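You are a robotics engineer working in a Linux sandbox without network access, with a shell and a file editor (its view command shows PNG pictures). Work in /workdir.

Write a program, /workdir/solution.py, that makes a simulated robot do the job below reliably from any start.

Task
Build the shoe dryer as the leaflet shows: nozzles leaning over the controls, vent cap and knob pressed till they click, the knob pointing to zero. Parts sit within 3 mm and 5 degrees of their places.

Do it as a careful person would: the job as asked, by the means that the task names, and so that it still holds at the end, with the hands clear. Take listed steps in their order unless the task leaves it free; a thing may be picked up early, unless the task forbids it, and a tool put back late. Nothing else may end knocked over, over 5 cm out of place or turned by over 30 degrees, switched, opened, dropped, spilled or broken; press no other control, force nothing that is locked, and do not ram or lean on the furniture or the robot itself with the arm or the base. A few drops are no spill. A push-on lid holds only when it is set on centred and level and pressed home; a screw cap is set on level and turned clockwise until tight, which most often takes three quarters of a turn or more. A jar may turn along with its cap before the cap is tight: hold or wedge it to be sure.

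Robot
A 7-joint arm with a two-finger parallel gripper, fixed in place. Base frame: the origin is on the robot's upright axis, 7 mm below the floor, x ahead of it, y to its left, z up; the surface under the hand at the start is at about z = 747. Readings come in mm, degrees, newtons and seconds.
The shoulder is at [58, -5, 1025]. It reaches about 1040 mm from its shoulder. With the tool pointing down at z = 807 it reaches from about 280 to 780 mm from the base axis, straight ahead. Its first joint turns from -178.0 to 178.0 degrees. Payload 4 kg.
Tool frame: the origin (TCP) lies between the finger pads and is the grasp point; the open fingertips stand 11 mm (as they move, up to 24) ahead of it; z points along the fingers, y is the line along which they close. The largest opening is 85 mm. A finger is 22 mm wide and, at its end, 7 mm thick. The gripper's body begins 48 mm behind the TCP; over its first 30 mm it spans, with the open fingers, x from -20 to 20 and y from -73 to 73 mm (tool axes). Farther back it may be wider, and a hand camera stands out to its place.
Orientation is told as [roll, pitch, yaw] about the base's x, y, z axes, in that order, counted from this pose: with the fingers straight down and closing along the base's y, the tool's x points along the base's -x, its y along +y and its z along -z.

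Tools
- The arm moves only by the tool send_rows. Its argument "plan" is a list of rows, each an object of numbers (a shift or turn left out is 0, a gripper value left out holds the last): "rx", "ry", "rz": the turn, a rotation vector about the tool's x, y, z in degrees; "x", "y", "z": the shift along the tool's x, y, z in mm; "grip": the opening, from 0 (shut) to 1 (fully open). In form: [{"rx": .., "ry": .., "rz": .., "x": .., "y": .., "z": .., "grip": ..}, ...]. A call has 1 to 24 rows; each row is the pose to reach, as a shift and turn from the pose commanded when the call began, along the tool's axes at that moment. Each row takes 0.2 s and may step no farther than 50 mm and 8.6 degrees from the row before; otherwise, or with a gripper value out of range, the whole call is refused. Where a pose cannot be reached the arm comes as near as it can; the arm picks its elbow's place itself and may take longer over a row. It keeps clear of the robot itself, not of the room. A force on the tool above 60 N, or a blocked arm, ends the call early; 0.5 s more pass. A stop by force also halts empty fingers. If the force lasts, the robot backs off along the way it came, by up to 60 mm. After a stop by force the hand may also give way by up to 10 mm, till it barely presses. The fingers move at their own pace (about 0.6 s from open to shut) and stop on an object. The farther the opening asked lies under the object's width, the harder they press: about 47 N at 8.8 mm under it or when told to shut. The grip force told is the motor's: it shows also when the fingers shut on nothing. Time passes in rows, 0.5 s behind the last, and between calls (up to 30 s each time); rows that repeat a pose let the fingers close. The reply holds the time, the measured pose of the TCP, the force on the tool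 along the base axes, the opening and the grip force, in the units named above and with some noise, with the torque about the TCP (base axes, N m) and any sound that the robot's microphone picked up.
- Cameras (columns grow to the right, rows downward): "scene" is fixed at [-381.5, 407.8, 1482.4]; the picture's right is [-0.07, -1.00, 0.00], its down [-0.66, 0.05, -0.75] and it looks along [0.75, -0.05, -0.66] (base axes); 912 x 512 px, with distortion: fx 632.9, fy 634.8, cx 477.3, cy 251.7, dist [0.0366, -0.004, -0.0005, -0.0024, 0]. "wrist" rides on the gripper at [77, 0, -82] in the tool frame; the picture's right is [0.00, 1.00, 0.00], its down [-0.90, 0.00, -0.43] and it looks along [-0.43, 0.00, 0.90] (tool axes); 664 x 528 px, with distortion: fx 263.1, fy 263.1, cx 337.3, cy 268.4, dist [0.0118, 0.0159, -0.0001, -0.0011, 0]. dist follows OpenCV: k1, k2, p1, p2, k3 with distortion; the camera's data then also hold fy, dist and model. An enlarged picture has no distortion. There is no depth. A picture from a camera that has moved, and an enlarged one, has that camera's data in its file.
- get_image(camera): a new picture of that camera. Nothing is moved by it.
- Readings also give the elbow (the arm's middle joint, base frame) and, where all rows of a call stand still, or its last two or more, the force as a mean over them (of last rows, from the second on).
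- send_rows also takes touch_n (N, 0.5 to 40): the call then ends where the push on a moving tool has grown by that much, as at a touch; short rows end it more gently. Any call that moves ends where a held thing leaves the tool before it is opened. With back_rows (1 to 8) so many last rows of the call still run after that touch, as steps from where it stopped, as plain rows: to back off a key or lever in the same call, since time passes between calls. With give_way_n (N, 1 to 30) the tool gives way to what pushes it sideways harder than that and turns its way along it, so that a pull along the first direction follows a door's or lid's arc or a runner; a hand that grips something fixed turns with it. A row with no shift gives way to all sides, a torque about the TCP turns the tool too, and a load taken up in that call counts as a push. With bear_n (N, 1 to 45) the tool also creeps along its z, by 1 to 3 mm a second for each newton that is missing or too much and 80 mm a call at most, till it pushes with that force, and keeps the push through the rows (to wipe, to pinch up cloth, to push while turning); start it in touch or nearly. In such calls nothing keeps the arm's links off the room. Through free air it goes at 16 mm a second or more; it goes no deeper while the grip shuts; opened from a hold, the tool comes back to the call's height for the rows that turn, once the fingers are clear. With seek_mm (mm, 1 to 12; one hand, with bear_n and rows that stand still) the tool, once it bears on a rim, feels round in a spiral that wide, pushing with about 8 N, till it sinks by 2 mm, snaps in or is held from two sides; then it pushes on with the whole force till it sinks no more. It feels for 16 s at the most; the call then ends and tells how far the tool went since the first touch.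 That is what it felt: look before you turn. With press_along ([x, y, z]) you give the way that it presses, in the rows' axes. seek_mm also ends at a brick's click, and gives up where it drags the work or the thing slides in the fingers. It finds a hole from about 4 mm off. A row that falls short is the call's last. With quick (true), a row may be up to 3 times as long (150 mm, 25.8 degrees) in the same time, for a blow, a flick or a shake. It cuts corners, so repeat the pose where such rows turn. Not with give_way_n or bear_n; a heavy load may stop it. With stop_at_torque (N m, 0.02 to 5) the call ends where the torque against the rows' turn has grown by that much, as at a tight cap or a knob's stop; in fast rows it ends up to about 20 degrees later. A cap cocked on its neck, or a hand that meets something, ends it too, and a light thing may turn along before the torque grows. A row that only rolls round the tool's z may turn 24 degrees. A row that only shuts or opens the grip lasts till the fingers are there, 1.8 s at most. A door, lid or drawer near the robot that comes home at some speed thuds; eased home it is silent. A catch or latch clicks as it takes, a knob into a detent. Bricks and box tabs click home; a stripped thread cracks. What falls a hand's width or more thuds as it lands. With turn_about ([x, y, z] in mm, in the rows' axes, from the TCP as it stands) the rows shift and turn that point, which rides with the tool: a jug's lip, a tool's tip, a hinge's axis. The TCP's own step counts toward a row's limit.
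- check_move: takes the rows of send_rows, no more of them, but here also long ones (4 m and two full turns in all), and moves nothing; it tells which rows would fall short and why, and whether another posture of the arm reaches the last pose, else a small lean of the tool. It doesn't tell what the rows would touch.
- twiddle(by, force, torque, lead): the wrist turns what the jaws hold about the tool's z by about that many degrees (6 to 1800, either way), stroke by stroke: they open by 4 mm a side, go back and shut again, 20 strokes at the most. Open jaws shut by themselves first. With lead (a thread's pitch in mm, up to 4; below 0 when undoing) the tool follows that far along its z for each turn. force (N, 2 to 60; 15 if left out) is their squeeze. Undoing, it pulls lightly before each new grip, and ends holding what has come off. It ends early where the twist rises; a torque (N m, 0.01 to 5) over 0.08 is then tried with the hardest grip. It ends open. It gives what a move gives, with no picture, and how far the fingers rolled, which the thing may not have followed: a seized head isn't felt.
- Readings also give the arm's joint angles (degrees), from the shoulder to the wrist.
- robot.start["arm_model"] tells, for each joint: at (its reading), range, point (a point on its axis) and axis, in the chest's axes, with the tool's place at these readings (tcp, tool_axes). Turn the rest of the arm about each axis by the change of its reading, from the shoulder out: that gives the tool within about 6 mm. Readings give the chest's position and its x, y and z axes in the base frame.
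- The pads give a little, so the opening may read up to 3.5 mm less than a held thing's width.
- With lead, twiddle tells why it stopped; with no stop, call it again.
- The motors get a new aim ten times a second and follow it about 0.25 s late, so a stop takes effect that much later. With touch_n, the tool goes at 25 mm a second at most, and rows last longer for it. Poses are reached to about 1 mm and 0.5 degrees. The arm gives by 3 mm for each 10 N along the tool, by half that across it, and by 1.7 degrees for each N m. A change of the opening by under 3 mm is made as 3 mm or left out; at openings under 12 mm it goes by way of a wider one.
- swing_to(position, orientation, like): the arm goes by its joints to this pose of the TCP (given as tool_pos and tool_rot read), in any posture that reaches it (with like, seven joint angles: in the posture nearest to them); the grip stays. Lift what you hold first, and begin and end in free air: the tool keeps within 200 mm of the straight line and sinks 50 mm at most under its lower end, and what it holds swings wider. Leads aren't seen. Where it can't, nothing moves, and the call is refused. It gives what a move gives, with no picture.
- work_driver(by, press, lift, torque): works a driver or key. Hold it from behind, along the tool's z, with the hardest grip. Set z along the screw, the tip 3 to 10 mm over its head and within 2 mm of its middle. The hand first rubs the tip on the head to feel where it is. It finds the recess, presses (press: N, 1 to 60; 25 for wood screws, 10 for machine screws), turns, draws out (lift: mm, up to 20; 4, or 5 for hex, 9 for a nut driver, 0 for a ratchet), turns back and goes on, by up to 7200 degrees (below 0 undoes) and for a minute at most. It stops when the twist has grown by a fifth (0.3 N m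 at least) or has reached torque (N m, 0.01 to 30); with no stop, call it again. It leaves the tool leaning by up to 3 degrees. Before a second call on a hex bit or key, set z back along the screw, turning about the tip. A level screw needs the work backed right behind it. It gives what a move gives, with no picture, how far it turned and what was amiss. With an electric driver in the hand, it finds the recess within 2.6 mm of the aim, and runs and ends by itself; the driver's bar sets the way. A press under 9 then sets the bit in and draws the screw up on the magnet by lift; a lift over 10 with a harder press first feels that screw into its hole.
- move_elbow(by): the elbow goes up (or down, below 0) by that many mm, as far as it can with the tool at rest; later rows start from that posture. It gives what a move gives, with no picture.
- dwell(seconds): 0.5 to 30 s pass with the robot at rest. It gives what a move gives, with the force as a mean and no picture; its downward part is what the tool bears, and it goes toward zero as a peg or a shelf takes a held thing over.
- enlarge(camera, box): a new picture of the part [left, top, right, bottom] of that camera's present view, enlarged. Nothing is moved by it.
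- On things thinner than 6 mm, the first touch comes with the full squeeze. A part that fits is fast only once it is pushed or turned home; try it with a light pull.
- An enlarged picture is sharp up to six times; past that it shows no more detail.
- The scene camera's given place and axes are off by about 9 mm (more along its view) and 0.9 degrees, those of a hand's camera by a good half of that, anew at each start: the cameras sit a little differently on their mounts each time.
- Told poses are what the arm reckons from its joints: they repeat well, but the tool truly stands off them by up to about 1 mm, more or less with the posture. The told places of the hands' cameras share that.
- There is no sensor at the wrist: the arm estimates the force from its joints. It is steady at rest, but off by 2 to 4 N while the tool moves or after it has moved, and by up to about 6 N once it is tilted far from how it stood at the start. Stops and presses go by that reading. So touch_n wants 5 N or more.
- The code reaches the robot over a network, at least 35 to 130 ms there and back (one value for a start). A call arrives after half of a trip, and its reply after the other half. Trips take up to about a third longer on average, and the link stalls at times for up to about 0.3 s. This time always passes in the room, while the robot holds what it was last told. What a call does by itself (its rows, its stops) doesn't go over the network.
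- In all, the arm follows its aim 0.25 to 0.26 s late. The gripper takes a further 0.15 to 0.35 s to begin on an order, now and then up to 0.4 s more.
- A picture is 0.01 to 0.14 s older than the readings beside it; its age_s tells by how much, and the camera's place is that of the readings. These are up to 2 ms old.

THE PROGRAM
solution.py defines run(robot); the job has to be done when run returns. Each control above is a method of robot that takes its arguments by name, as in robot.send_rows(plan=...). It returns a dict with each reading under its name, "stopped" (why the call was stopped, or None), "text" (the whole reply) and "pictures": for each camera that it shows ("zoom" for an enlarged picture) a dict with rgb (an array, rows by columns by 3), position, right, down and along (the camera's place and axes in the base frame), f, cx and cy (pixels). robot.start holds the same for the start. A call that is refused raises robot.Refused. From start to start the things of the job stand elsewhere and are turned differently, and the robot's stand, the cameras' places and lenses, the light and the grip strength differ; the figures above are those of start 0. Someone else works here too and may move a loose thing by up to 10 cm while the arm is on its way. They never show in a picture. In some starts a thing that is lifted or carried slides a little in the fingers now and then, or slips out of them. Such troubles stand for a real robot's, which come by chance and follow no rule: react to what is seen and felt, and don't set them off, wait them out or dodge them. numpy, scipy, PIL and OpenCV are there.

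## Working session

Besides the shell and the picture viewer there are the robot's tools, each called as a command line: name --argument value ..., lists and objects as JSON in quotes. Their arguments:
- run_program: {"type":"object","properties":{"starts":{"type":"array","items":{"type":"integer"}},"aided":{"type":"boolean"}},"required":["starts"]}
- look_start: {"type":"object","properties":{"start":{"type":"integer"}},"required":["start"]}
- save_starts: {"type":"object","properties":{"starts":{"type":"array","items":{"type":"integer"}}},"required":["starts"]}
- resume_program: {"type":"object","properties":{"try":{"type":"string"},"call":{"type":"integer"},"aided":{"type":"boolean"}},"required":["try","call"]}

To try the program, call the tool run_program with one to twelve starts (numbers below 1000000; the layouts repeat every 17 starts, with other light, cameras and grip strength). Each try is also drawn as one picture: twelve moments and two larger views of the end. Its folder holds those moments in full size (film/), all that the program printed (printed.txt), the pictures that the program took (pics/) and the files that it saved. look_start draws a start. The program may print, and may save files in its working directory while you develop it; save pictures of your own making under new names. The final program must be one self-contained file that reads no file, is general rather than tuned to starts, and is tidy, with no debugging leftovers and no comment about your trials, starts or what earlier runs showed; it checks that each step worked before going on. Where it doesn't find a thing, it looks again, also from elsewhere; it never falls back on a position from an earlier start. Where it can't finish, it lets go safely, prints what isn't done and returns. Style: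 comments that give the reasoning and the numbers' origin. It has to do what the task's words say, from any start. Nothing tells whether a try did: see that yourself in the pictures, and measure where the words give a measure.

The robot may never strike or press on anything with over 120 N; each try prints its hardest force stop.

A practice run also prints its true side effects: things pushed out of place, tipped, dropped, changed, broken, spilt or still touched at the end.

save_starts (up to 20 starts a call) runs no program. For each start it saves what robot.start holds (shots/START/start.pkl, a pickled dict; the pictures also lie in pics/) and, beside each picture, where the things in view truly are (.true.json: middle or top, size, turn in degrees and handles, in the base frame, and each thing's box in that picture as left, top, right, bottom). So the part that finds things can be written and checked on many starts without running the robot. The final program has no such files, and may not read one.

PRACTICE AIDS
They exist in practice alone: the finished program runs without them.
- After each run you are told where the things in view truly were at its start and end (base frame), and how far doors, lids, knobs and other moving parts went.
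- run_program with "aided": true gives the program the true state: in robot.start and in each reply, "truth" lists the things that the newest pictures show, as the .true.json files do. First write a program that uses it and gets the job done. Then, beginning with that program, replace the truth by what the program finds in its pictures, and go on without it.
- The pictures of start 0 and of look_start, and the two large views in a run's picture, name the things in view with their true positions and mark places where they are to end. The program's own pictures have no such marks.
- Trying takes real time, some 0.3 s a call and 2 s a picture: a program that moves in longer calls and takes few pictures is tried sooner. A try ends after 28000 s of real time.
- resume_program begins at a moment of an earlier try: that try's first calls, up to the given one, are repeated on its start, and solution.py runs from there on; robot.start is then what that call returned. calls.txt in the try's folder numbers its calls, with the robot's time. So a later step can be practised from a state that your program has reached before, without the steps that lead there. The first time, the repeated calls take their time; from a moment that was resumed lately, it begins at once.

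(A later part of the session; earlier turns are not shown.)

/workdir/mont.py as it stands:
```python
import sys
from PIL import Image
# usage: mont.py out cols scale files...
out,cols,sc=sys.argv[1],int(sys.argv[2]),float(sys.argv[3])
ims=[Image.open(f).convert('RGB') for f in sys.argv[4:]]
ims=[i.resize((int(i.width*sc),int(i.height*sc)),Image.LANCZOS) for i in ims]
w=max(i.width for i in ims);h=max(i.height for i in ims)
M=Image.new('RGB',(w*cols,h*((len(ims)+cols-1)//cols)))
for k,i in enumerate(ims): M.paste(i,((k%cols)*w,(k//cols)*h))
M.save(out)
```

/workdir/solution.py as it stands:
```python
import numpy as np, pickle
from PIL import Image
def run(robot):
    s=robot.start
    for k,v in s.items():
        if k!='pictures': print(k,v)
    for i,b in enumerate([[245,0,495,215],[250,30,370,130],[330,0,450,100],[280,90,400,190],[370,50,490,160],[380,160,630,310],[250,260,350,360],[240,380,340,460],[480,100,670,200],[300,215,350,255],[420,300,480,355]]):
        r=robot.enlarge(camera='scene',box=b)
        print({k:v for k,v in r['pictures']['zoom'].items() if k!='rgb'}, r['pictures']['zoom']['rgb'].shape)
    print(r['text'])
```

View /workdir/pics/m.png

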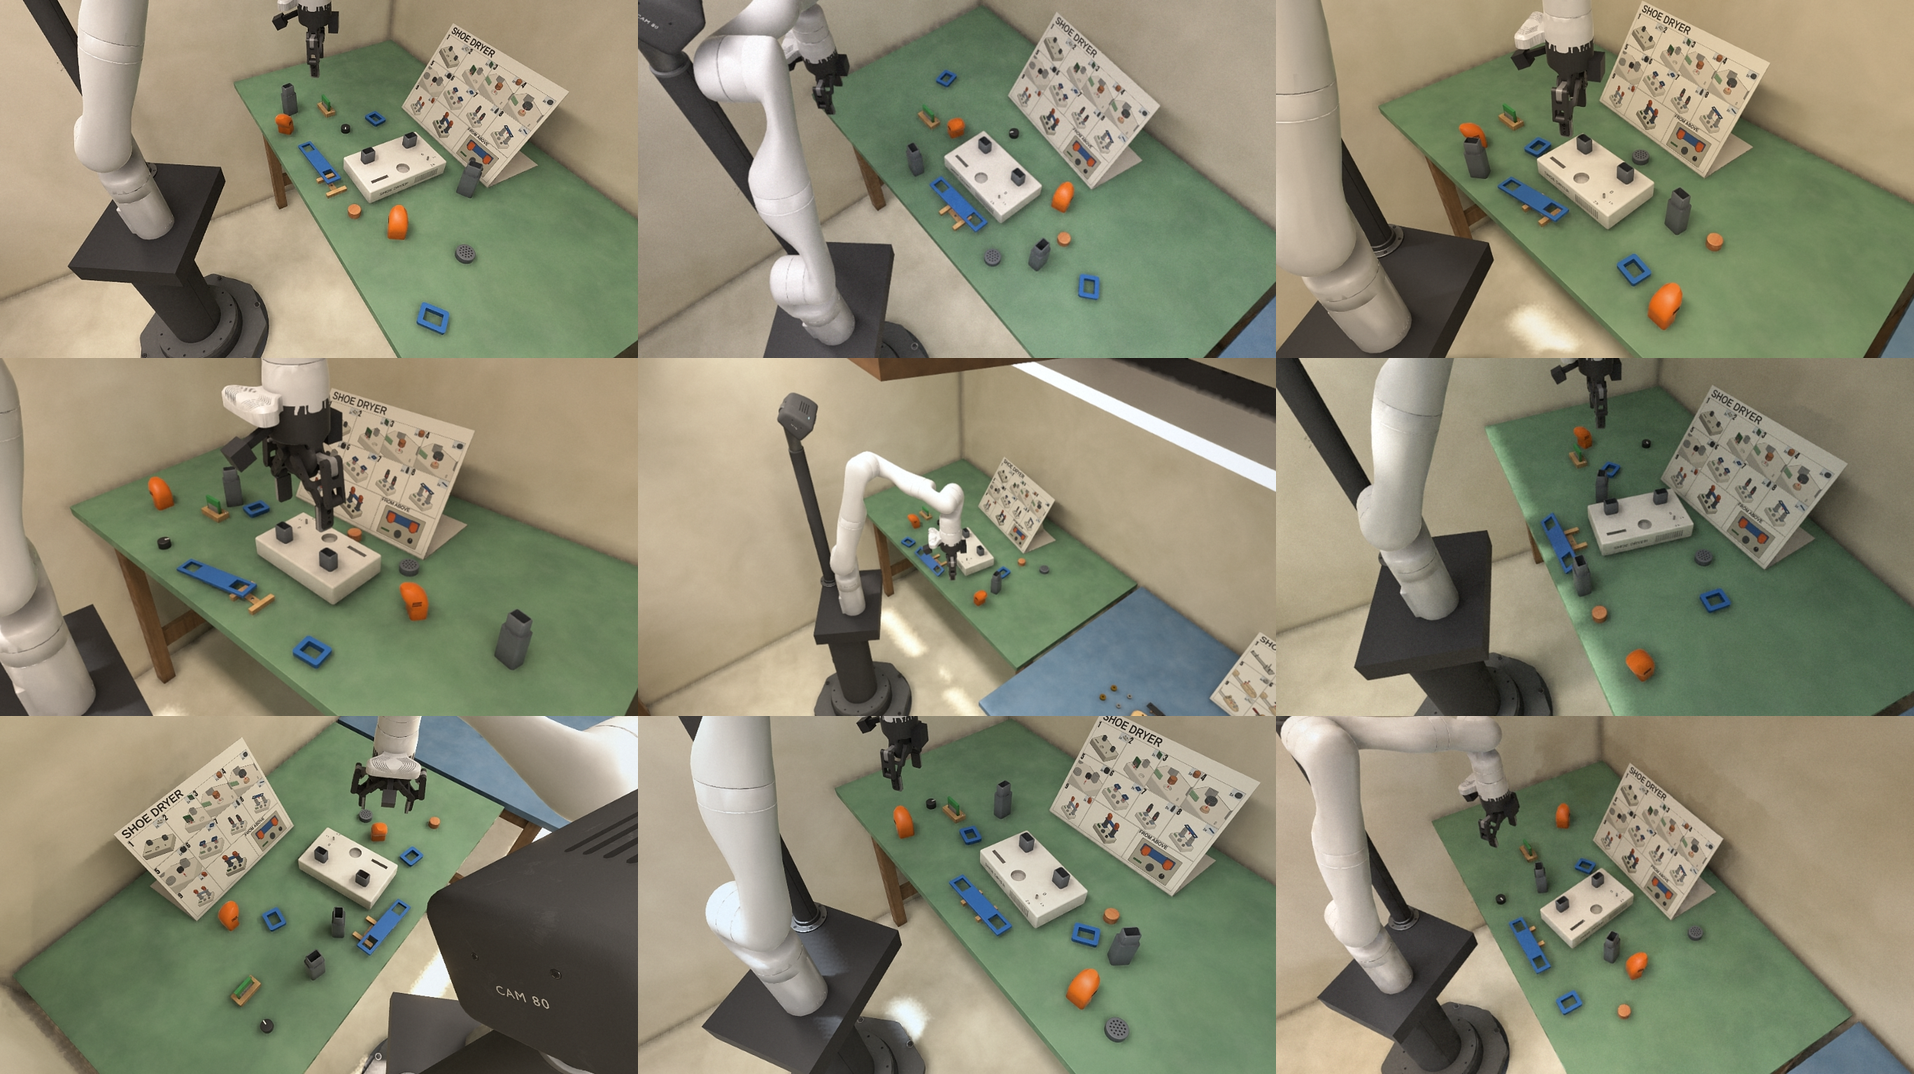

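View /workdir/pics/m2.png

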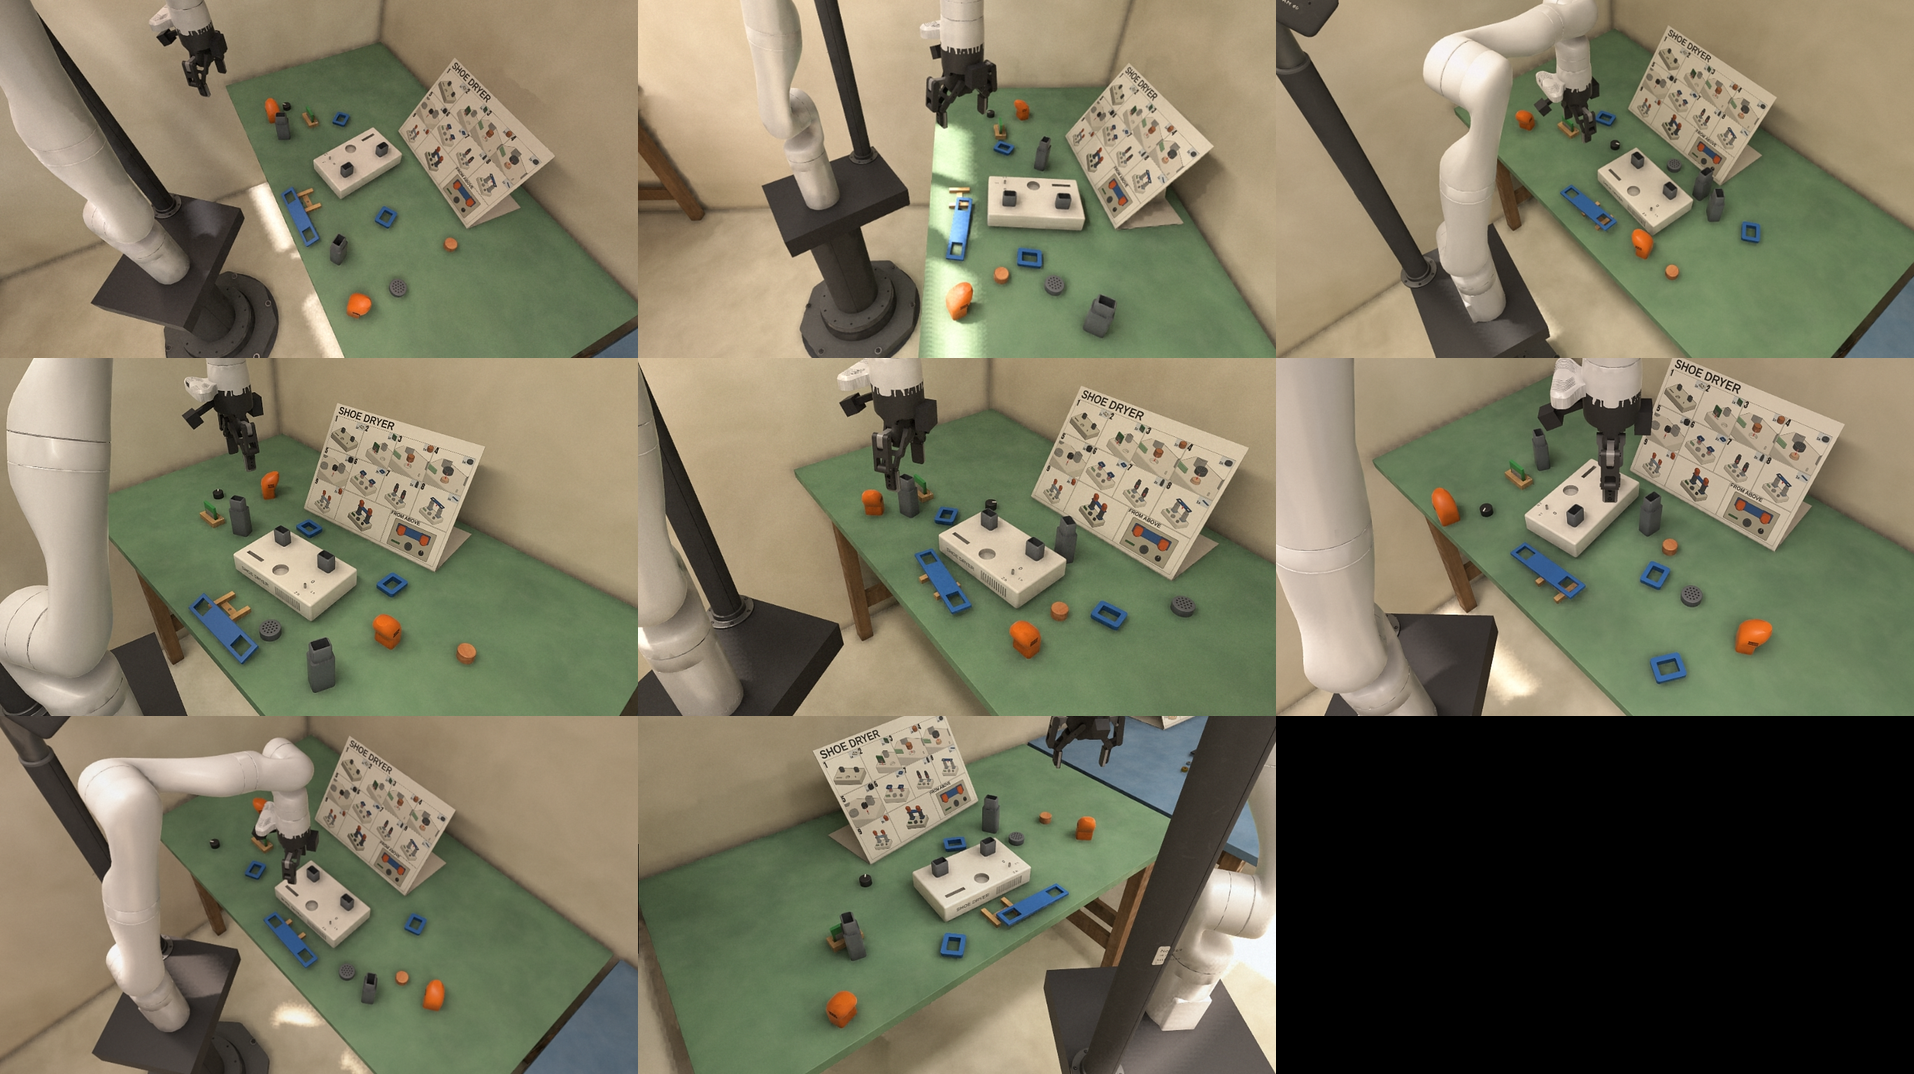

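```bash
cd /workdir && mkdir -p dev && cat > dev/lib0.py <<'E'
import numpy as np, time, pickle
from scipy.spatial.transform import Rotation as Rot
R0=np.diag([-1.,1,-1])
def T_(R,p):
    T=np.eye(4);T[:3,:3]=R;T[:3,3]=p;return T
def rz(a): return Rot.from_euler('z',a,degrees=True).as_matrix()
def ry(a): return Rot.from_euler('y',a,degrees=True).as_matrix()
def rx(a): return Rot.from_euler('x',a,degrees=True).as_matrix()
def pose(r): return T_(Rot.from_euler('xyz',r['tool_rot'],degrees=True).as_matrix()@R0,r['tool_pos'])
def down(p,yaw,tilt=0): return T_(rz(yaw)@ry(-tilt)@R0,p)
class A:
    def __init__(s,robot): s.r=robot;s.last=robot.start
    @property
    def T(s): return pose(s.last)
    def rows(s,T,step=45,turn=8,grip=None):
        D=np.linalg.inv(s.T)@T
        rv=Rot.from_matrix(D[:3,:3]).as_rotvec(degrees=True);d=D[:3,3]
        n=int(max(1,np.ceil(np.linalg.norm(d)/step),np.ceil(np.linalg.norm(rv)/turn)))
        rows=[dict(zip(['x','y','z','rx','ry','rz'],map(float,np.r_[d,rv]*(k+1)/n))) for k in range(n)]
        if grip is not None:
            for r in rows:r['grip']=grip
        return rows
    def move(s,T,step=45,turn=8,grip=None,**kw):
        while True:
            rows=s.rows(T,step,turn,grip)
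            s.last=s.r.send_rows(plan=rows[:24],**kw)
            if len(rows)<=24 or s.last['stopped']: break
        E=np.linalg.inv(T)@s.T
        print('move err',np.round(s.T[:3,3]-T[:3,3],1),np.round(Rot.from_matrix(E[:3,:3]).as_rotvec(degrees=True),2),s.last['stopped'],s.last['ft_force'],s.last['joint angles'],s.last['width'])
        return s.last
    def grip(s,g):
        s.last=s.r.send_rows(plan=[{'grip':g}]);return s.last
E
cat dev/lib0.py - > solution.py <<'E'
def run(robot):
    a=A(robot)
    print([m for m in dir(robot) if not m.startswith('_')])
    t=time.time()
    r=a.move(down([380,300,980],0))
    print(time.time()-t,r.keys(),r['text'],type(r['pictures']),list(r['pictures'].keys()))
    for yaw in (0,45,90,135,180):
        t=time.time()
        r=a.move(down([200,450,960],yaw))
        t1=time.time()
        r=robot.enlarge(camera='scene',box=[260,0,560,230])
        print(t1-t,time.time()-t1)
    print(r['text'])
    print(robot.check_move(plan=[{'x':600,'rz':30}]))
    print(robot.check_move(plan=[{'rz':-100},{'rz':-200}]))
    for i,(p,yaw,tilt) in enumerate([([430,354,930],180,0),([430,354,930],121,0),([430,354,930],31,0),([430,354,930],-20,0)]):
        r=a.move(down(p,yaw,tilt))
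        r=robot.get_image(camera='wrist')
        r=robot.enlarge(camera='wrist',box=[100,0,564,330])
        print({k:v for k,v in r['pictures']['zoom'].items() if k!='rgb'}, r['pictures']['zoom']['rgb'].shape, r['text'],r.keys())
E
```

```text
(no output)
```

run_program --starts '[0]' --aided true

```text
start 0: the program ran to its end; ended at 19 s after 25 calls; force stops 0; side effects: none; picture: runs/003_start0/film.png
truly, at the start (base frame, mm): dryer base middle [430.0, 354.0, 791.0], turned -59.0 degrees; drip collar middle [231.0, 406.0, 754.0], turned 169.0 degrees; air duct middle [235.0, 613.0, 799.0], turned -160.0 degrees; nozzle middle [75.0, 610.0, 783.0], turned -35.0 degrees; drip collar middle [590.0, 391.0, 754.0], turned 97.0 degrees; air duct middle [665.0, 286.0, 799.0], turned 66.0 degrees; nozzle middle [603.0, 29.0, 783.0], turned -98.0 degrees; duct bridge middle [341.0, 215.0, 759.0], turned -56.0 degrees; air filter middle [268.0, 641.0, 775.0], turned -56.0 degrees; cedar puck middle [694.0, 122.0, 758.0], turned -15.0 degrees; vent cap middle [603.0, 219.0, 755.0], turned -139.0 degrees; timer knob middle [454.0, 618.0, 756.0], turned -88.0 degrees
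truly, at the end (base frame, mm): dryer base middle [430.0, 354.0, 791.0], turned -59.0 degrees; drip collar middle [231.0, 406.0, 754.0], turned 169.0 degrees; air duct middle [235.0, 613.0, 799.0], turned -160.0 degrees; nozzle middle [75.0, 610.0, 783.0], turned -35.0 degrees; drip collar middle [590.0, 391.0, 754.0], turned 97.0 degrees; air duct middle [665.0, 286.0, 799.0], turned 66.0 degrees; nozzle middle [603.0, 29.0, 783.0], turned -98.0 degrees; duct bridge middle [341.0, 215.0, 759.0], turned -56.0 degrees; air filter middle [268.0, 641.0, 775.0], turned -56.0 degrees; cedar puck middle [694.0, 122.0, 758.0], turned -15.0 degrees; vent cap middle [603.0, 219.0, 755.0], turned -139.0 degrees; timer knob middle [454.0, 618.0, 756.0], turned -88.0 degrees; leaflet middle [738.0, 528.0, 879.0], turned -46.0 degrees
'centre': [694.0, 122.0, 758.0], 'size': [34.0, 34.0, 22.0], 'yaw': -15.0, 'tilt': 0, 'foot_top_z': [747.0, 769.0]}, {'name': 'vent cap', 'centre': [603.0, 219.0, 755.0], 'size': [44.0, 44.0, 17.0], 'yaw': -139.0, 'tilt': 0, 'foot_top_z': [747.0, 764.0]}, {'name': 'timer knob', 'centre': [454.0, 618.0, 756.0], 'size': [30.0, 30.0, 18.0], 'yaw': -88.0, 'tilt': 0, 'foot_top_z': [747.0, 765.0]}], 'pictures': {}}
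move err [-230.5   93.8   29. ] [ 5.00e-02 -9.00e-02  5.19e+01] None [2.8, 0.2, -1.7] [38.9, 77.8, -117.5, 87.9, 77.4, 117.2, 175.3] 85.2
{'position': array([ 247. ,  385.8, 1040.7]), 'right': array([-7.874e-01, -6.165e-01, -3.000e-04]), 'down': array([-0.5562,  0.7102,  0.4316]), 'along': array([-0.2658,  0.3399, -0.9021]), 'f': 383.9, 'cx': 338.2, 'cy': 382.4, 'age_s': 0.039} (524, 664, 3) 1.46 times; it has an f, cx and cy of its own dict_keys(['stopped', 'text', '1.46 times; it has an f, cx and cy of its own', 'truth', 'pictures'])
move err [-222.7   89.1   28.1] [-0.01 -0.1  -6.6 ] None [0.3, -0.8, -0.8] [37.6, 78.0, -117.6, 88.4, 77.3, 117.2, 175.6] 85.2
{'position': array([ 254.6,  380.8, 1039.5]), 'right': array([-0.7925, -0.6099,  0.    ]), 'down': array([-0.5503,  0.7149,  0.4314]), 'along': array([-0.2632,  0.3418, -0.9022]), 'f': 383.9, 'cx': 338.2, 'cy': 382.4, 'age_s': 0.047} (524, 664, 3) 1.46 times; it has an f, cx and cy of its own dict_keys(['stopped', 'text', '1.46 times; it has an f, cx and cy of its own', 'truth', 'pictures'])
move err [ 1.   0.  -0.1] [-0.2  0.1  0.1] None [-1.4, -0.6, -1.3] [8.2, 67.2, -94.3, 81.1, 67.8, 97.3, 119.3] 85.2
{'position': array([ 363.6,  314.3, 1011.8]), 'right': array([-0.5146,  0.8574,  0.0024]), 'down': array([0.7749, 0.464 , 0.4292]), 'along': array([ 0.3669,  0.2228, -0.9032]), 'f': 383.9, 'cx': 338.2, 'cy': 382.4, 'age_s': 0.027} (524, 664, 3) 1.46 times; it has an f, cx and cy of its own dict_keys(['stopped', 'text', '1.46 times; it has an f, cx and cy of its own', 'truth', 'pictures'])
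move err [-0.5  0.3  0.5] [-0.  -0.4 -0.2] None [0.9, -1.0, -1.6] [8.2, 62.3, -87.3, 81.5, 62.6, 91.7, 70.8] 85.2
{'position': array([ 355.7,  382. , 1011.8]), 'right': array([3.383e-01, 9.410e-01, 2.000e-04]), 'down': array([ 0.8468, -0.3045,  0.436 ]), 'along': array([ 0.4104, -0.1473, -0.9   ]), 'f': 383.9, 'cx': 338.2, 'cy': 382.4, 'age_s': 0.037} (524, 664, 3) 1.46 times; it has an f, cx and cy of its own dict_keys(['stopped', 'text', '1.46 times; it has an f, cx and cy of its own', 'truth', 'pictures'])
```

```bash
cd /workdir && cut -c1-900 runs/003_start0/printed.txt | head -50; cat runs/003_start0/calls.txt | cut -c1-200; ls runs/003_start0/pics | grep png | tr '\n' ' '
```

```text
['Refused', 'start']
move err [ 0.1  0.9 -0.2] [0.1 0.  0.1] None [-0.6, -1.0, -2.6] [8.4, 31.1, -54.4, 91.4, 26.4, 71.3, 112.3] 85.2
0.7917575836181641 dict_keys(['stopped', 'text', 'time', 'tool_pos', 'tool_rot', 'ft_force', 'torque', 'width', 'gripper_force', 'joint angles', 'elbow', "joints allow a turn about the tool's z of", 'chest position', 'chest axes', 'truth', 'pictures']) time: 1.7
tool_pos: [380.1, 300.9, 979.8]
tool_rot: [-0.1, 0.0, -0.1]
ft_force: [-0.6, -1.0, -2.6]
torque: [0.09, -0.36, -0.03]
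width: 85.2
gripper_force: 0.0
joint angles: [8.4, 31.1, -54.4, 91.4, 26.4, 71.3, 112.3]
elbow: [272.0, 23.1, 1388.0]
joints allow a turn about the tool's z of: [320.0, -100.0]
chest position: [-0.1, -0.2, 1024.8]
chest axes: [[1.0, 0.0001, 0.0], [-0.0001, 1.0, 0.0], [0.0, 0.0, 1.0]] <class 'dict'> []
move err [-0.5 -0.6  0.3] [ 0.2 -0.2  0.2] None [-0.2, -1.2, -2.5] [42.5, 35.3, -50.4, 87.4, 28.3, 70.9, 82.6] 85.2
0.780677318572998 0.7798409461975098
move err [-0.2 -0.7  0.4] [-0.2 -0.1 -0.5] None [1.4, -1.3, -1.1] [37.2, 40.0, -62.1, 87.6, 36.1, 74.2, 121.8] 85.2
0.78690505027771 0.8814876079559326
move err [ 0.5  0.2 -0.5] [ 0.  -0.2  0.1] None [0.5, 0.5, -1.7] [34.4, 45.7, -72.3, 87.4, 44.1, 79.1, 159.9] 85.2
0.7954447269439697 0.6568822860717773
move err [-0.6  0.  -0.1] [ 0.01 -0.1   7.3 ] None [1.6, -0.5, -1.5] [39.0, 77.8, -117.5, 87.4, 77.6, 117.3, 175.2] 85.2
0.8868753910064697 0.6855611801147461
move err [-1.8 -1.   0.2] [ 0.   0.  51.8] None [2.5, -0.5, -2.4] [39.1, 77.7, -117.5, 87.7, 77.5, 117.3, 175.3] 85.2
0.37201976776123047 0.6081728935241699
2.25 times; it has an f, cx and cy of its own
{'stopped': None, 'text': 'would fall short: row 1 (row 1: joint 6, 7 at its end (1 is at the shoulder); short by 419.0 mm and 21.0 degrees; another posture of the arm reaches the last pose)', 'would fall short': 'row 1 (row 1: joint 6, 7 at its end (1 is at the shoulder); short by 419.0 mm and 21.0 degrees; another posture of the arm reaches the last pose)', 'truth': [{'name': 'dryer base', 'centre': [430.0, 354.0, 791.0], 'size': [250.0, 150.0, 88.0], 'yaw': -59.0, 'tilt': 0, 'foot_top_z': [747.0, 835.0]}, {'name': 'drip collar', 'centre': [231.0, 406.0, 754.0], 'size': [58.0, 48.0, 14.0], 'yaw': 169.0, 'tilt': 0, 'foot_top_z': [747.0, 761.0]}, {'name': 'air duct', 'centre':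 [235.0, 613.0, 799.0], 'size': [44.0, 34.0, 105.0], 'yaw': -160.0, 'tilt': 0, 'foot_top_z': [747.0, 852.0]}, {'name': 'nozzle', 'centre': [75.0, 610.0, 783.0], 'size': [46.0, 55.0, 72.0], 'yaw': -35.0, 'tilt': 0, '
{'stopped': None, 'text': 'would fall short: row 1, 2 (row 1: joint 6, 7 at its end (1 is at the shoulder); short by 1.0 mm and 100.0 degrees; another posture of the arm reaches the last pose)', 'would fall short': 'row 1, 2 (row 1: joint 6, 7 at its end (1 is at the shoulder); short by 1.0 mm and 100.0 degrees; another posture of the arm reaches the last pose)', 'truth': [{'name': 'dryer base', 'centre': [430.0, 354.0, 791.0], 'size': [250.0, 150.0, 88.0], 'yaw': -59.0, 'tilt': 0, 'foot_top_z': [747.0, 835.0]}, {'name': 'drip collar', 'centre': [231.0, 406.0, 754.0], 'size': [58.0, 48.0, 14.0], 'yaw': 169.0, 'tilt': 0, 'foot_top_z': [747.0, 761.0]}, {'name': 'air duct', 'centre': [235.0, 613.0, 799.0], 'size': [44.0, 34.0, 105.0], 'yaw': -160.0, 'tilt': 0, 'foot_top_z': [747.0, 852.0]}, {'name': 'nozzle', 'centre': [75.0, 610.0, 783.0], 'size': [46.0, 55.0, 72.0], 'yaw': -35.0, 'tilt': 
move err [-230.5   93.8   29. ] [ 5.00e-02 -9.00e-02  5.19e+01] None [2.8, 0.2, -1.7] [38.9, 77.8, -117.5, 87.9, 77.4, 117.2, 175.3] 85.2
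{'position': array([ 247. ,  385.8, 1040.7]), 'right': array([-7.874e-01, -6.165e-01, -3.000e-04]), 'down': array([-0.5562,  0.7102,  0.4316]), 'along': array([-0.2658,  0.3399, -0.9021]), 'f': 383.9, 'cx': 338.2, 'cy': 382.4, 'age_s': 0.039} (524, 664, 3) 1.46 times; it has an f, cx and cy of its own dict_keys(['stopped', 'text', '1.46 times; it has an f, cx and cy of its own', 'truth', 'pictures'])
move err [-222.7   89.1   28.1] [-0.01 -0.1  -6.6 ] None [0.3, -0.8, -0.8] [37.6, 78.0, -117.6, 88.4, 77.3, 117.2, 175.6] 85.2
{'position': array([ 254.6,  380.8, 1039.5]), 'right': array([-0.7925, -0.6099,  0.    ]), 'down': array([-0.5503,  0.7149,  0.4314]), 'along': array([-0.2632,  0.3418, -0.9022]), 'f': 383.9, 'cx': 338.2, 'cy': 382.4, 'age_s': 0.047} (524, 664, 3) 1.46 times; it has an f, cx and cy of its own dict_keys(['stopped', 'text', '1.46 times; it has an f, cx and cy of its own', 'truth', 'pictures'])
move err [ 1.   0.  -0.1] [-0.2  0.1  0.1] None [-1.4, -0.6, -1.3] [8.2, 67.2, -94.3, 81.1, 67.8, 97.3, 119.3] 85.2
{'position': array([ 363.6,  314.3, 1011.8]), 'right': array([-0.5146,  0.8574,  0.0024]), 'down': array([0.7749, 0.464 , 0.4292]), 'along': array([ 0.3669,  0.2228, -0.9032]), 'f': 383.9, 'cx': 338.2, 'cy': 382.4, 'age_s': 0.027} (524, 664, 3) 1.46 times; it has an f, cx and cy of its own dict_keys(['stopped', 'text', '1.46 times; it has an f, cx and cy of its own', 'truth', 'pictures'])
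move err [-0.5  0.3  0.5] [-0.  -0.4 -0.2] None [0.9, -1.0, -1.6] [8.2, 62.3, -87.3, 81.5, 62.6, 91.7, 70.8] 85.2
{'position': array([ 355.7,  382. , 1011.8]), 'right': array([3.383e-01, 9.410e-01, 2.000e-04]), 'down': array([ 0.8468, -0.3045,  0.436 ]), 'along': array([ 0.4104, -0.1473, -0.9   ]), 'f': 383.9, 'cx': 338.2, 'cy': 382.4, 'age_s': 0.037} (524, 664, 3) 1.46 times; it has an f, cx and cy of its own dict_keys(['stopped', 'text', '1.46 times; it has an f, cx and cy of its own', 'truth', 'pictures'])
1 1.7 s send_rows
2 3.5 s send_rows
3 3.6 s enlarge
4 5.5 s send_rows
5 5.6 s enlarge
6 7.4 s send_rows
7 7.5 s enlarge
8 9.5 s send_rows
9 9.6 s enlarge
10 10.4 s send_rows
11 10.5 s enlarge
12 10.6 s check_move
13 10.8 s check_move
14 11.6 s send_rows
15 11.7 s get_image
16 11.8 s enlarge
17 12.6 s send_rows
18 12.7 s get_image
19 12.8 s enlarge
20 16.0 s send_rows
21 16.1 s get_image
22 16.2 s enlarge
23 18.2 s send_rows
24 18.4 s get_image
25 18.5 s enlarge
000_scene.png 000_wrist.png 003_zoom.png 006_zoom.png 008_zoom.png 010_zoom.png 012_zoom.png 017_wrist.png 018_zoom.png 020_wrist.png 021_zoom.png 024_wrist.png 025_zoom.png 027_wrist.png 028_zoom.png 
```

View /workdir/runs/003_start0/film.png

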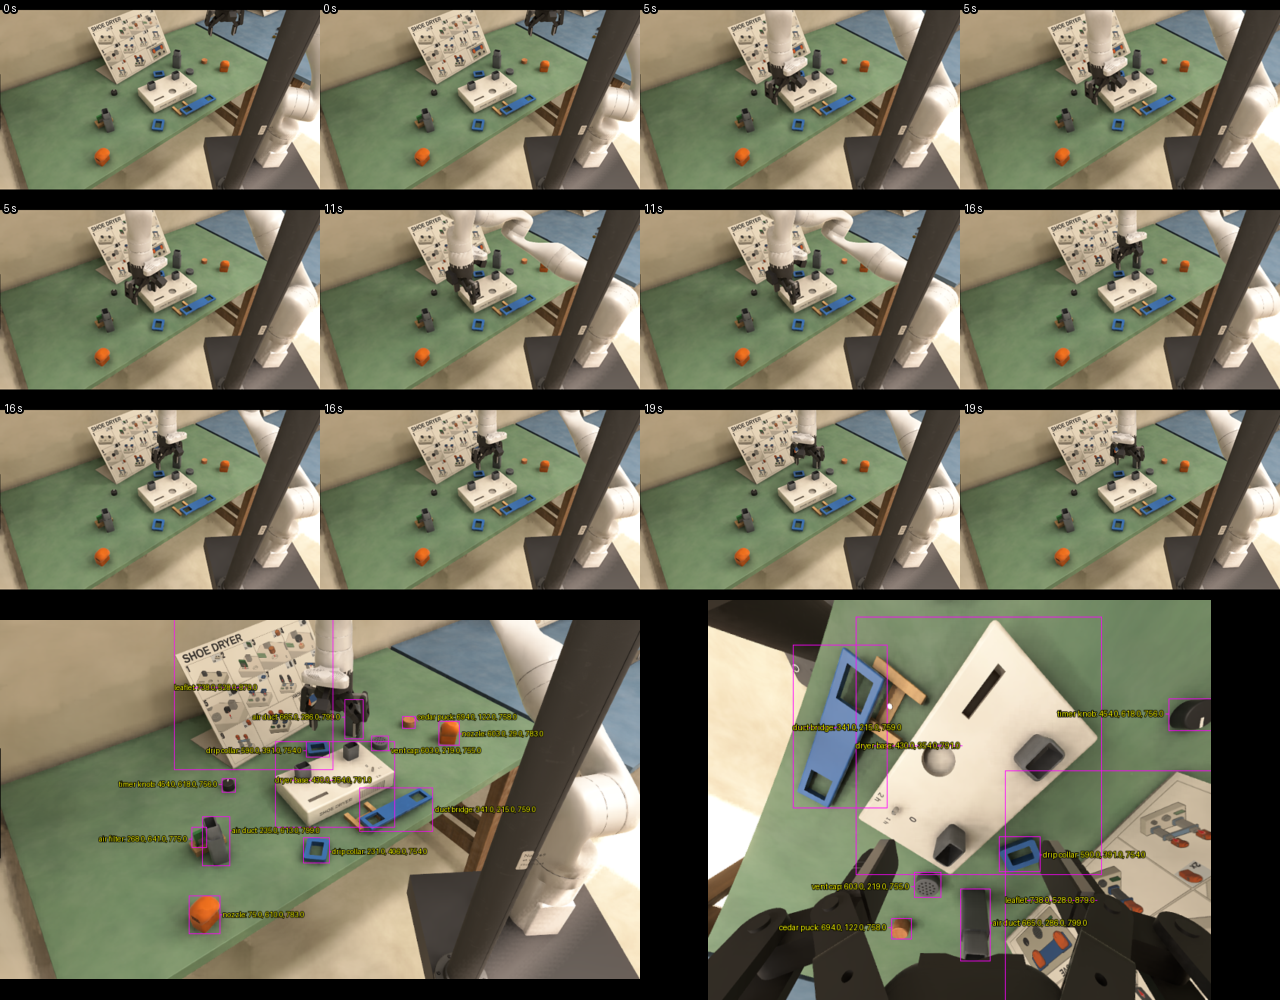

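```bash
cd /workdir && P=runs/003_start0/pics; python3 mont.py pics/m.png 2 1 $P/003_zoom.png $P/006_zoom.png $P/008_zoom.png $P/010_zoom.png $P/024_wrist.png $P/025_zoom.png
```

```text
(no output)
```

View /workdir/pics/m.png

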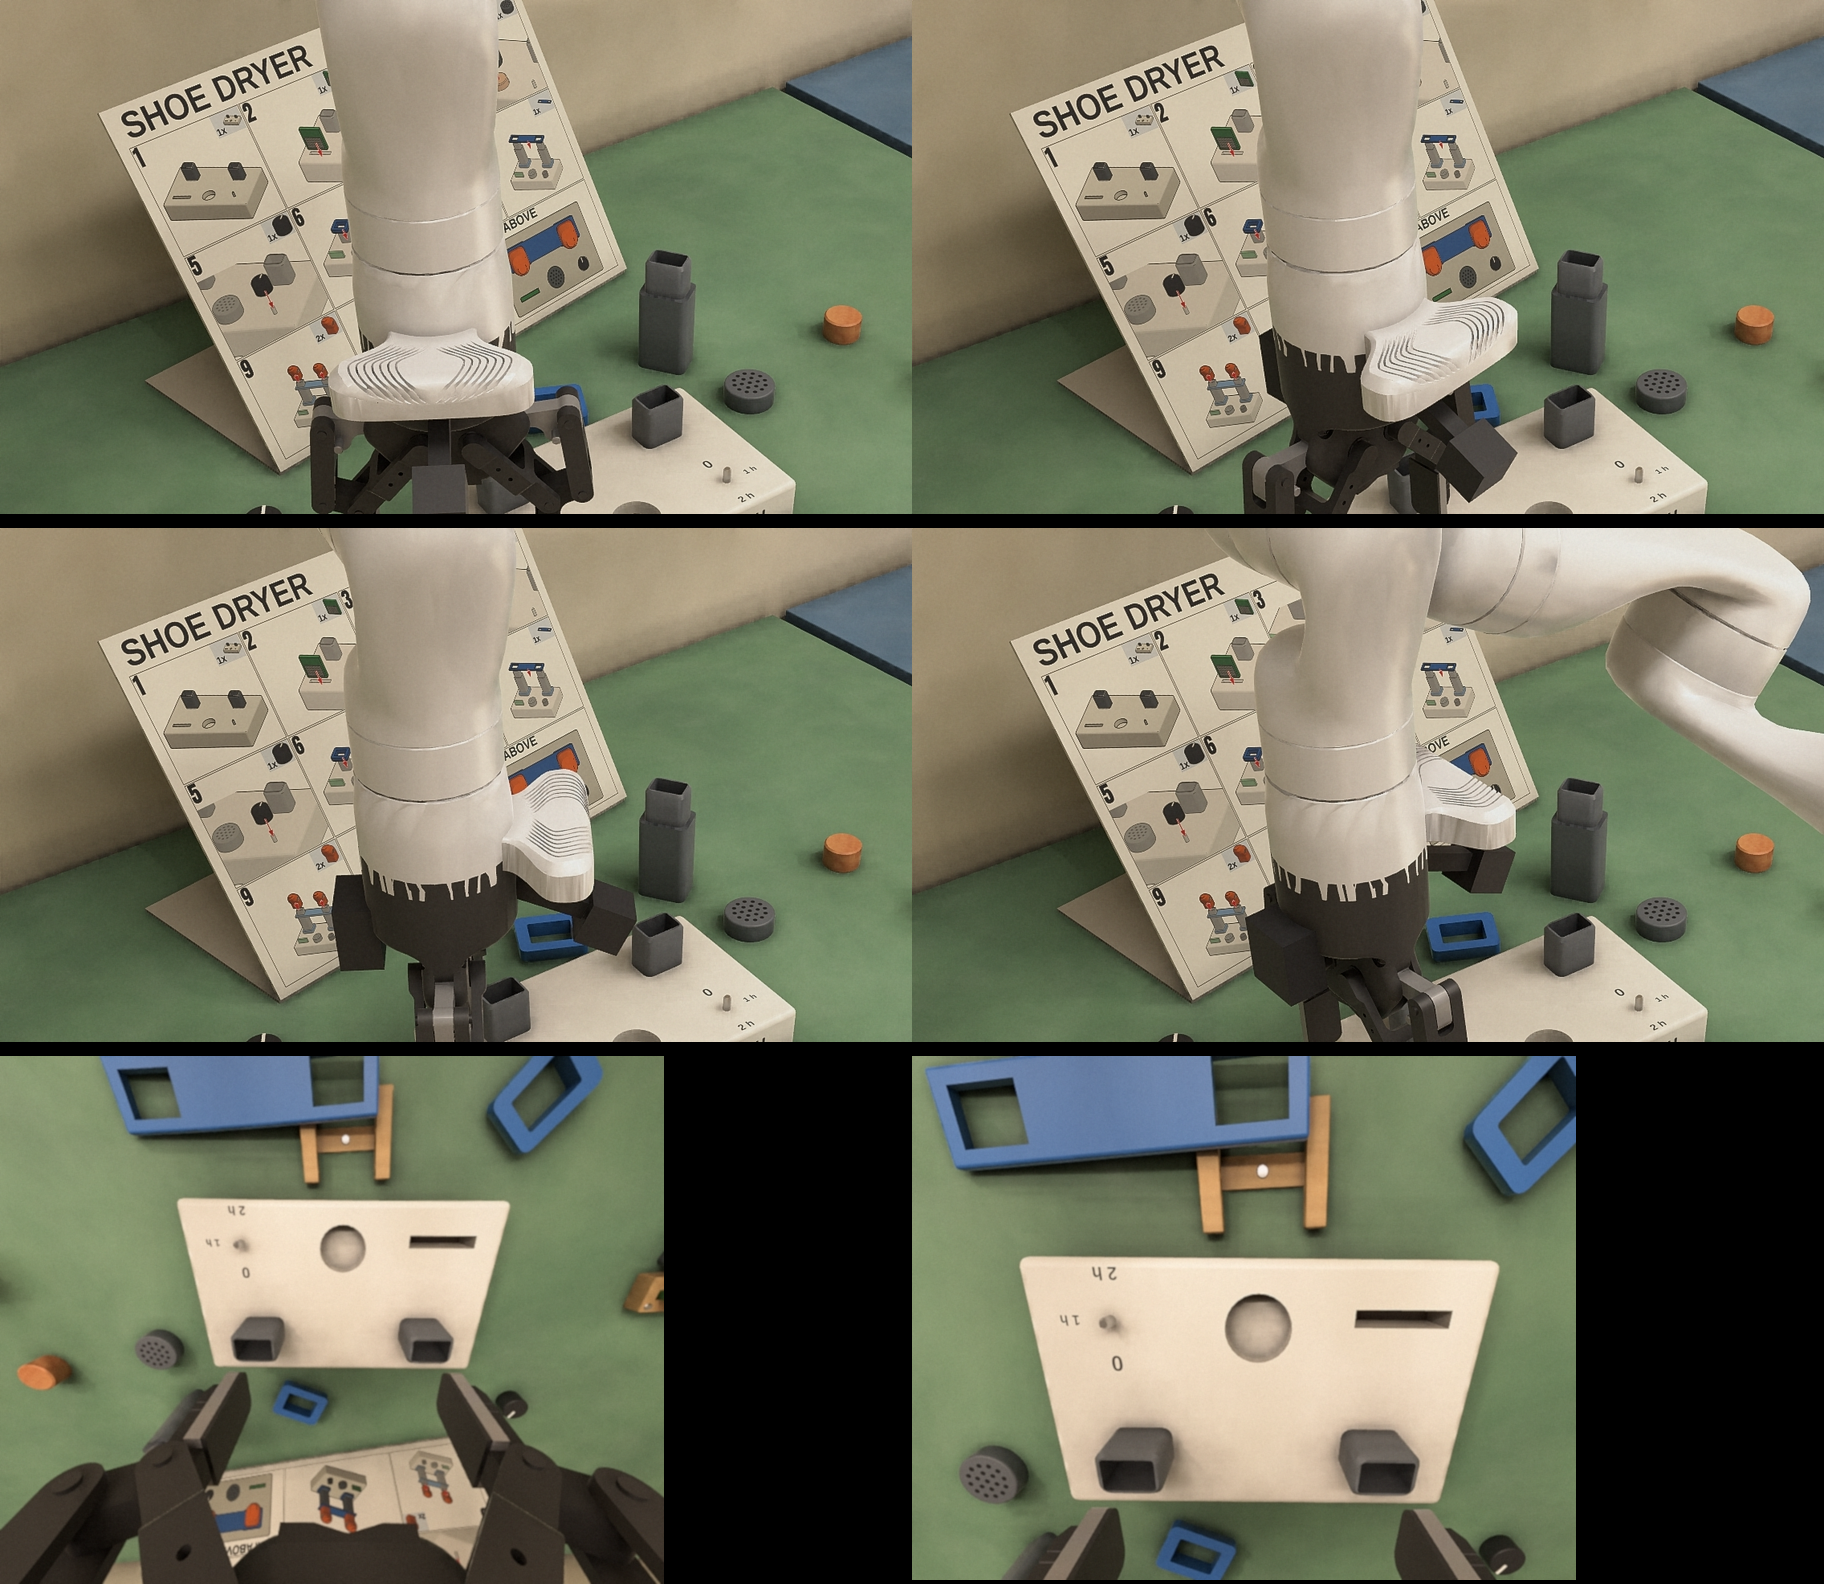

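```bash
cd /workdir && cat >> dev/lib0.py <<'E'
SH=np.array([60.,0,1025])
def wrap(a): return (a+180)%360-180
def coords(T):
    p=T[:3,3];z=T[:3,2]
    az=np.degrees(np.arctan2(p[1]-SH[1],p[0]-SH[0]))
    ax=np.cross([0,0,-1],z);n=np.linalg.norm(ax)
    sw=ax/max(n,1e-9)*np.arctan2(n,-z[2])
    Rr=Rot.from_rotvec(-sw).as_matrix()@T[:3,:3]@R0
    yaw=np.degrees(np.arctan2(Rr[1,0],Rr[0,0]))
    s=rz(-az)@np.degrees(sw)
    return np.array([np.hypot(*(p-SH)[:2]),az,p[2],wrap(yaw-az+90),s[0],s[1]])
def uncoords(c):
    R=rz(c[1])@Rot.from_rotvec([c[4],c[5],0],degrees=True).as_matrix()@rz(c[3]-90)@R0
    return T_(R,rz(c[1])@[c[0],0,0]+[SH[0],SH[1],c[2]])
def travel(a,Ts,grip=None):
    P=[a.T]
    for T in Ts:
        c0,c1=coords(P[-1]),coords(T)
        n=1
        while True:
            Q=[uncoords(c0+(c1-c0)*k/n) for k in range(n+1)]
            if all(np.linalg.norm(u[:3,3]-v[:3,3])<45 and Rot.from_matrix(u[:3,:3].T@v[:3,:3]).magnitude()<np.radians(7.8) for u,v in zip(Q,Q[1:])):break
            n+=1
        P+=Q[1:]
    P=P[1:]
    while P:
        Ti=np.linalg.inv(a.T);rows=[]
        for T in P[:22]:
            D=Ti@T
            rows.append(dict(zip(['x','y','z','rx','ry','rz'],map(float,np.r_[D[:3,3],Rot.from_matrix(D[:3,:3]).as_rotvec(degrees=True)]))))
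            if grip is not None: rows[-1]['grip']=grip
        a.last=a.r.send_rows(plan=rows);P=P[22:]
        E=np.linalg.inv(T)@a.T
        if np.linalg.norm(E[:3,3])>4: break
    print('travel err',np.round(a.T[:3,3]-T[:3,3],1),np.round(Rot.from_matrix(E[:3,:3]).as_rotvec(degrees=True),2),a.last['stopped'],a.last['ft_force'],a.last['joint angles'],a.last['width'],round(coords(T)[3]))
CAMR=np.array([[0,1,0],[-.9024,0,-.4308],[-.4308,0,.9024]]).T
def zoom_at(a,P,rad):
    C=a.T@T_(CAMR,[77,0,-82]);w=a.r.start['pictures'].get('wrist',dict(f=263.1,cx=332,cy=264))
    q=(np.linalg.inv(C)@np.r_[P,1])[:3]
    u,v=w['cx']+w['f']*q[0]/q[2],w['cy']+w['f']*q[1]/q[2];h=max(w['f']*rad/q[2],44)
    b=[max(0,u-h*1.257),max(0,v-h),min(664,u+h*1.257),min(528,v+h)]
    return a.r.enlarge(camera='wrist',box=[int(x) for x in b])
E
cat dev/lib0.py - > solution.py <<'E'
def run(robot):
    a=A(robot)
    th={}
    for t in robot.start['truth']: th.setdefault(t['name'],[]).append(t)
    z0=th['dryer base'][0]['foot_top_z'][0]
    out=[]
    r=robot.move_elbow(by=200);print(r['text']);a.last=r
    for name,k in [('dryer base',0),('duct bridge',0),('vent cap',0),('air duct',1),('cedar puck',0),('nozzle',1),('drip collar',0),('air filter',0),('timer knob',0)]:
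        t=th[name][k];P=np.array(t['centre'])
        az=np.degrees(np.arctan2(P[1],P[0]-60))
        for j,(rel,off) in enumerate([(130,70),(60,-40),(-10,70),(-80,10),(-150,70)][::1 if len(out)%2==0 else -1]):
            yaw=az+rel-90
            h=170 if name in('dryer base','air duct') else 135
            p=P-rz(yaw)@[off,0,0];p[2]=z0+h
            if np.hypot(p[0]-60,p[1])>690: continue
            travel(a,[down(p,yaw)])
            r=zoom_at(a,P,np.linalg.norm(t['size'])*.55+(15 if 'filter' in name else 0))
            out.append(dict(name=name,truth=t,T=a.T,pic=r['pictures']['zoom'],q=a.last['joint angles']))
            if name=='dryer base':
                out.append(dict(name=name,truth=t,T=a.T,pic=robot.get_image(camera='wrist')['pictures']['wrist'],q=a.last['joint angles']))
                for loc in ([-80,-35,8],[0,-35,8],[80,-35,8],[70,35,25]):
                    try:
                        r=zoom_at(a,P+rz(t['yaw'])@loc,40)
                        out.append(dict(name=name,truth=t,T=a.T,pic=r['pictures']['zoom'],q=a.last['joint angles']))
                    except robot.Refused as e: print(e)
    travel(a,[down([300,400,z0+200],50)])
    for g in (1,.8,.6,.5,.4,.3,.2,.1,0):
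        a.grip(g)
        out.append(dict(name='hand',width=a.last['width'],T=a.T,pic=robot.get_image(camera='wrist')['pictures']['wrist']))
        s=robot.start['pictures']['scene'];d=a.T[:3,3]+[0,0,60]-s['position'];u=s['cx']+s['f']*(d@s['right'])/(d@s['along']);v=s['cy']+s['f']*(d@s['down'])/(d@s['along'])
        out.append(dict(name='handscene',width=a.last['width'],T=a.T,pic=robot.enlarge(camera='scene',box=[u-100,v-60,u+100,v+60])['pictures']['zoom']))
    pickle.dump(out,open('views.pkl','wb'))
E
```

```text
(no output)
```

run_program --starts '[16]' --aided true

```text
start 16: the program ran to its end; ended at 137 s after 142 calls; force stops 0; side effects: none; picture: runs/004_start16/film.png
truly, at the start (base frame, mm): dryer base middle [364.0, 398.0, 793.0], turned -33.0 degrees; drip collar middle [133.0, 483.0, 756.0], turned 80.0 degrees; air duct middle [198.0, 618.0, 801.0], turned 45.0 degrees; nozzle middle [86.0, 719.0, 785.0], turned -79.0 degrees; drip collar middle [642.0, 394.0, 756.0], turned 73.0 degrees; air duct middle [546.0, 153.0, 801.0], turned -88.0 degrees; nozzle middle [711.0, 177.0, 785.0], turned 180.0 degrees; duct bridge middle [303.0, 266.0, 765.0], turned -38.0 degrees; air filter middle [121.0, 593.0, 777.0], turned -36.0 degrees; cedar puck middle [626.0, 217.0, 760.0], turned -108.0 degrees; vent cap middle [478.0, 204.0, 757.0], turned -53.0 degrees; timer knob middle [-27.0, 557.0, 758.0], turned 90.0 degrees; leaflet middle [487.0, 691.0, 882.0], turned -36.0 degrees
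truly, at the end (base frame, mm): dryer base middle [364.0, 398.0, 793.0], turned -33.0 degrees; drip collar middle [133.0, 483.0, 756.0], turned 80.0 degrees; air duct middle [198.0, 618.0, 801.0], turned 45.0 degrees; nozzle middle [86.0, 719.0, 785.0], turned -79.0 degrees; drip collar middle [642.0, 394.0, 756.0], turned 73.0 degrees; air duct middle [546.0, 153.0, 801.0], turned -88.0 degrees; nozzle middle [711.0, 177.0, 785.0], turned 180.0 degrees; duct bridge middle [303.0, 266.0, 765.0], turned -38.0 degrees; air filter middle [121.0, 593.0, 777.0], turned -36.0 degrees; cedar puck middle [626.0, 217.0, 760.0], turned -108.0 degrees; vent cap middle [478.0, 204.0, 757.0], turned -53.0 degrees; timer knob middle [-27.0, 557.0, 758.0], turned 90.0 degrees; leaflet middle [487.0, 691.0, 882.0], turned -36.0 degrees
.2 -16
travel err [ 0.9 -0.9 -0.3] [-0.4   0.2  -0.02] None [-2.1, 0.5, -0.8] [0.8, 63.6, -57.2, 50.3, 48.7, 84.7, 129.7] 85.2 62
travel err [1.8 2.5 0.9] [0.4  0.01 1.68] None [-1.3, 0.5, -2.7] [-12.2, 84.3, -110.9, 75.2, 90.1, 111.7, 175.3] 85.2 135
travel err [-76.1  37.2   0.7] [ 0.51  0.18 -3.99] None [-1.6, -0.3, -1.5] [-11.6, 85.6, -113.1, 74.9, 92.2, 113.6, 175.4] 85.2 134
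travel err [ 0.4 -0.4  0. ] [-0.    0.1   0.01] None [-1.6, -0.9, -1.0] [2.2, 74.7, -81.0, 31.9, 74.3, 98.2, -8.8] 85.2 -80
travel err [0.  0.5 0.3] [0.   0.   0.21] None [-0.2, -0.5, -1.1] [35.0, 76.8, -104.3, 100.6, 74.1, 101.2, 162.4] 85.2 136
travel err [ 0.6  0.4 -0.3] [0.2 0.4 0.1] None [-0.5, -1.7, -1.6] [44.6, 72.3, -92.9, 82.0, 72.4, 95.4, 103.4] 85.2 62
travel err [-0.4 -0.3  0.4] [-0.2   0.3   0.11] None [1.0, 0.6, -1.7] [52.3, 64.8, -84.3, 87.0, 64.6, 85.8, 24.1] 85.2 -18
travel err [0.4 0.1 0. ] [-0.1   0.   -0.09] None [-1.6, -0.6, 0.2] [45.5, 57.5, -74.1, 88.2, 56.2, 77.7, -33.8] 85.2 -80
travel err [-0.1  0.8  0.3] [-0.1   0.1   0.01] None [-0.7, -0.4, -1.3] [44.8, 52.6, -60.3, 81.8, 46.5, 72.4, -87.9] 85.2 -143
travel err [-0.2 -0.8 -1.1] [-0.3  -0.3  -0.17] None [0.3, 0.7, -1.9] [59.9, 62.8, -56.7, 52.5, 48.2, 84.1, -77.4] 85.2 -145
travel err [-0.2  0.1  0.4] [-0.1   0.3   0.03] None [-0.7, -0.1, -1.1] [59.8, 63.9, -68.4, 62.0, 57.1, 84.9, -21.1] 85.2 -80
travel err [-0.2  0.2  0.3] [ 0.    0.2  -0.17] None [-1.4, 1.2, -1.6] [65.8, 68.3, -77.1, 59.6, 64.8, 90.3, 41.2] 85.2 -16
travel err [ 0.1  0.3 -0.2] [ 0.   -0.3   0.13] None [-1.2, -1.8, -2.1] [59.7, 72.3, -83.4, 54.0, 72.1, 95.1, 120.5] 85.2 62
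travel err [-0.2 -0.5  0.6] [-0.1  -0.    0.03] None [-0.3, 0.2, -0.6] [49.8, 85.0, -112.1, 77.8, 89.5, 112.6, 175.4] 85.2 135
travel err [-0.   0.   0.6] [ 0.    0.2  -0.12] None [0.9, 0.0, -3.1] [59.2, 78.0, -102.1, 85.0, 78.8, 103.0, 172.2] 85.2 135
travel err [ 0.4  0.5 -0.4] [-0.2  -0.1   0.28] None [-0.8, 1.2, -2.3] [70.1, 75.7, -93.8, 63.8, 78.7, 99.4, 113.2] 85.2 62
travel err [-0.3 -0.2  0.2] [ 0.1  -0.3  -0.02] None [-0.1, 0.0, -1.4] [76.9, 71.4, -87.2, 68.5, 71.8, 94.5, 33.3] 85.2 -17
travel err [ 0.3 -0.5 -0.7] [ 0.2  -0.1  -0.02] None [-2.4, -0.8, -1.8] [69.4, 68.0, -81.5, 70.4, 66.3, 89.7, -29.2] 85.2 -80
travel err [-0.3  0.2  0.8] [ 0.1  -0.   -0.02] None [-2.8, -0.3, -1.5] [67.7, 65.1, -71.8, 62.7, 59.6, 86.5, -86.5] 85.2 -144
travel err [-0.2  0.1 -0.5] [ 0.   0.2 -0. ] None [-0.8, -0.2, -1.9] [19.9, 66.5, -100.4, 89.0, 66.1, 100.0, 116.8] 85.2 81
```

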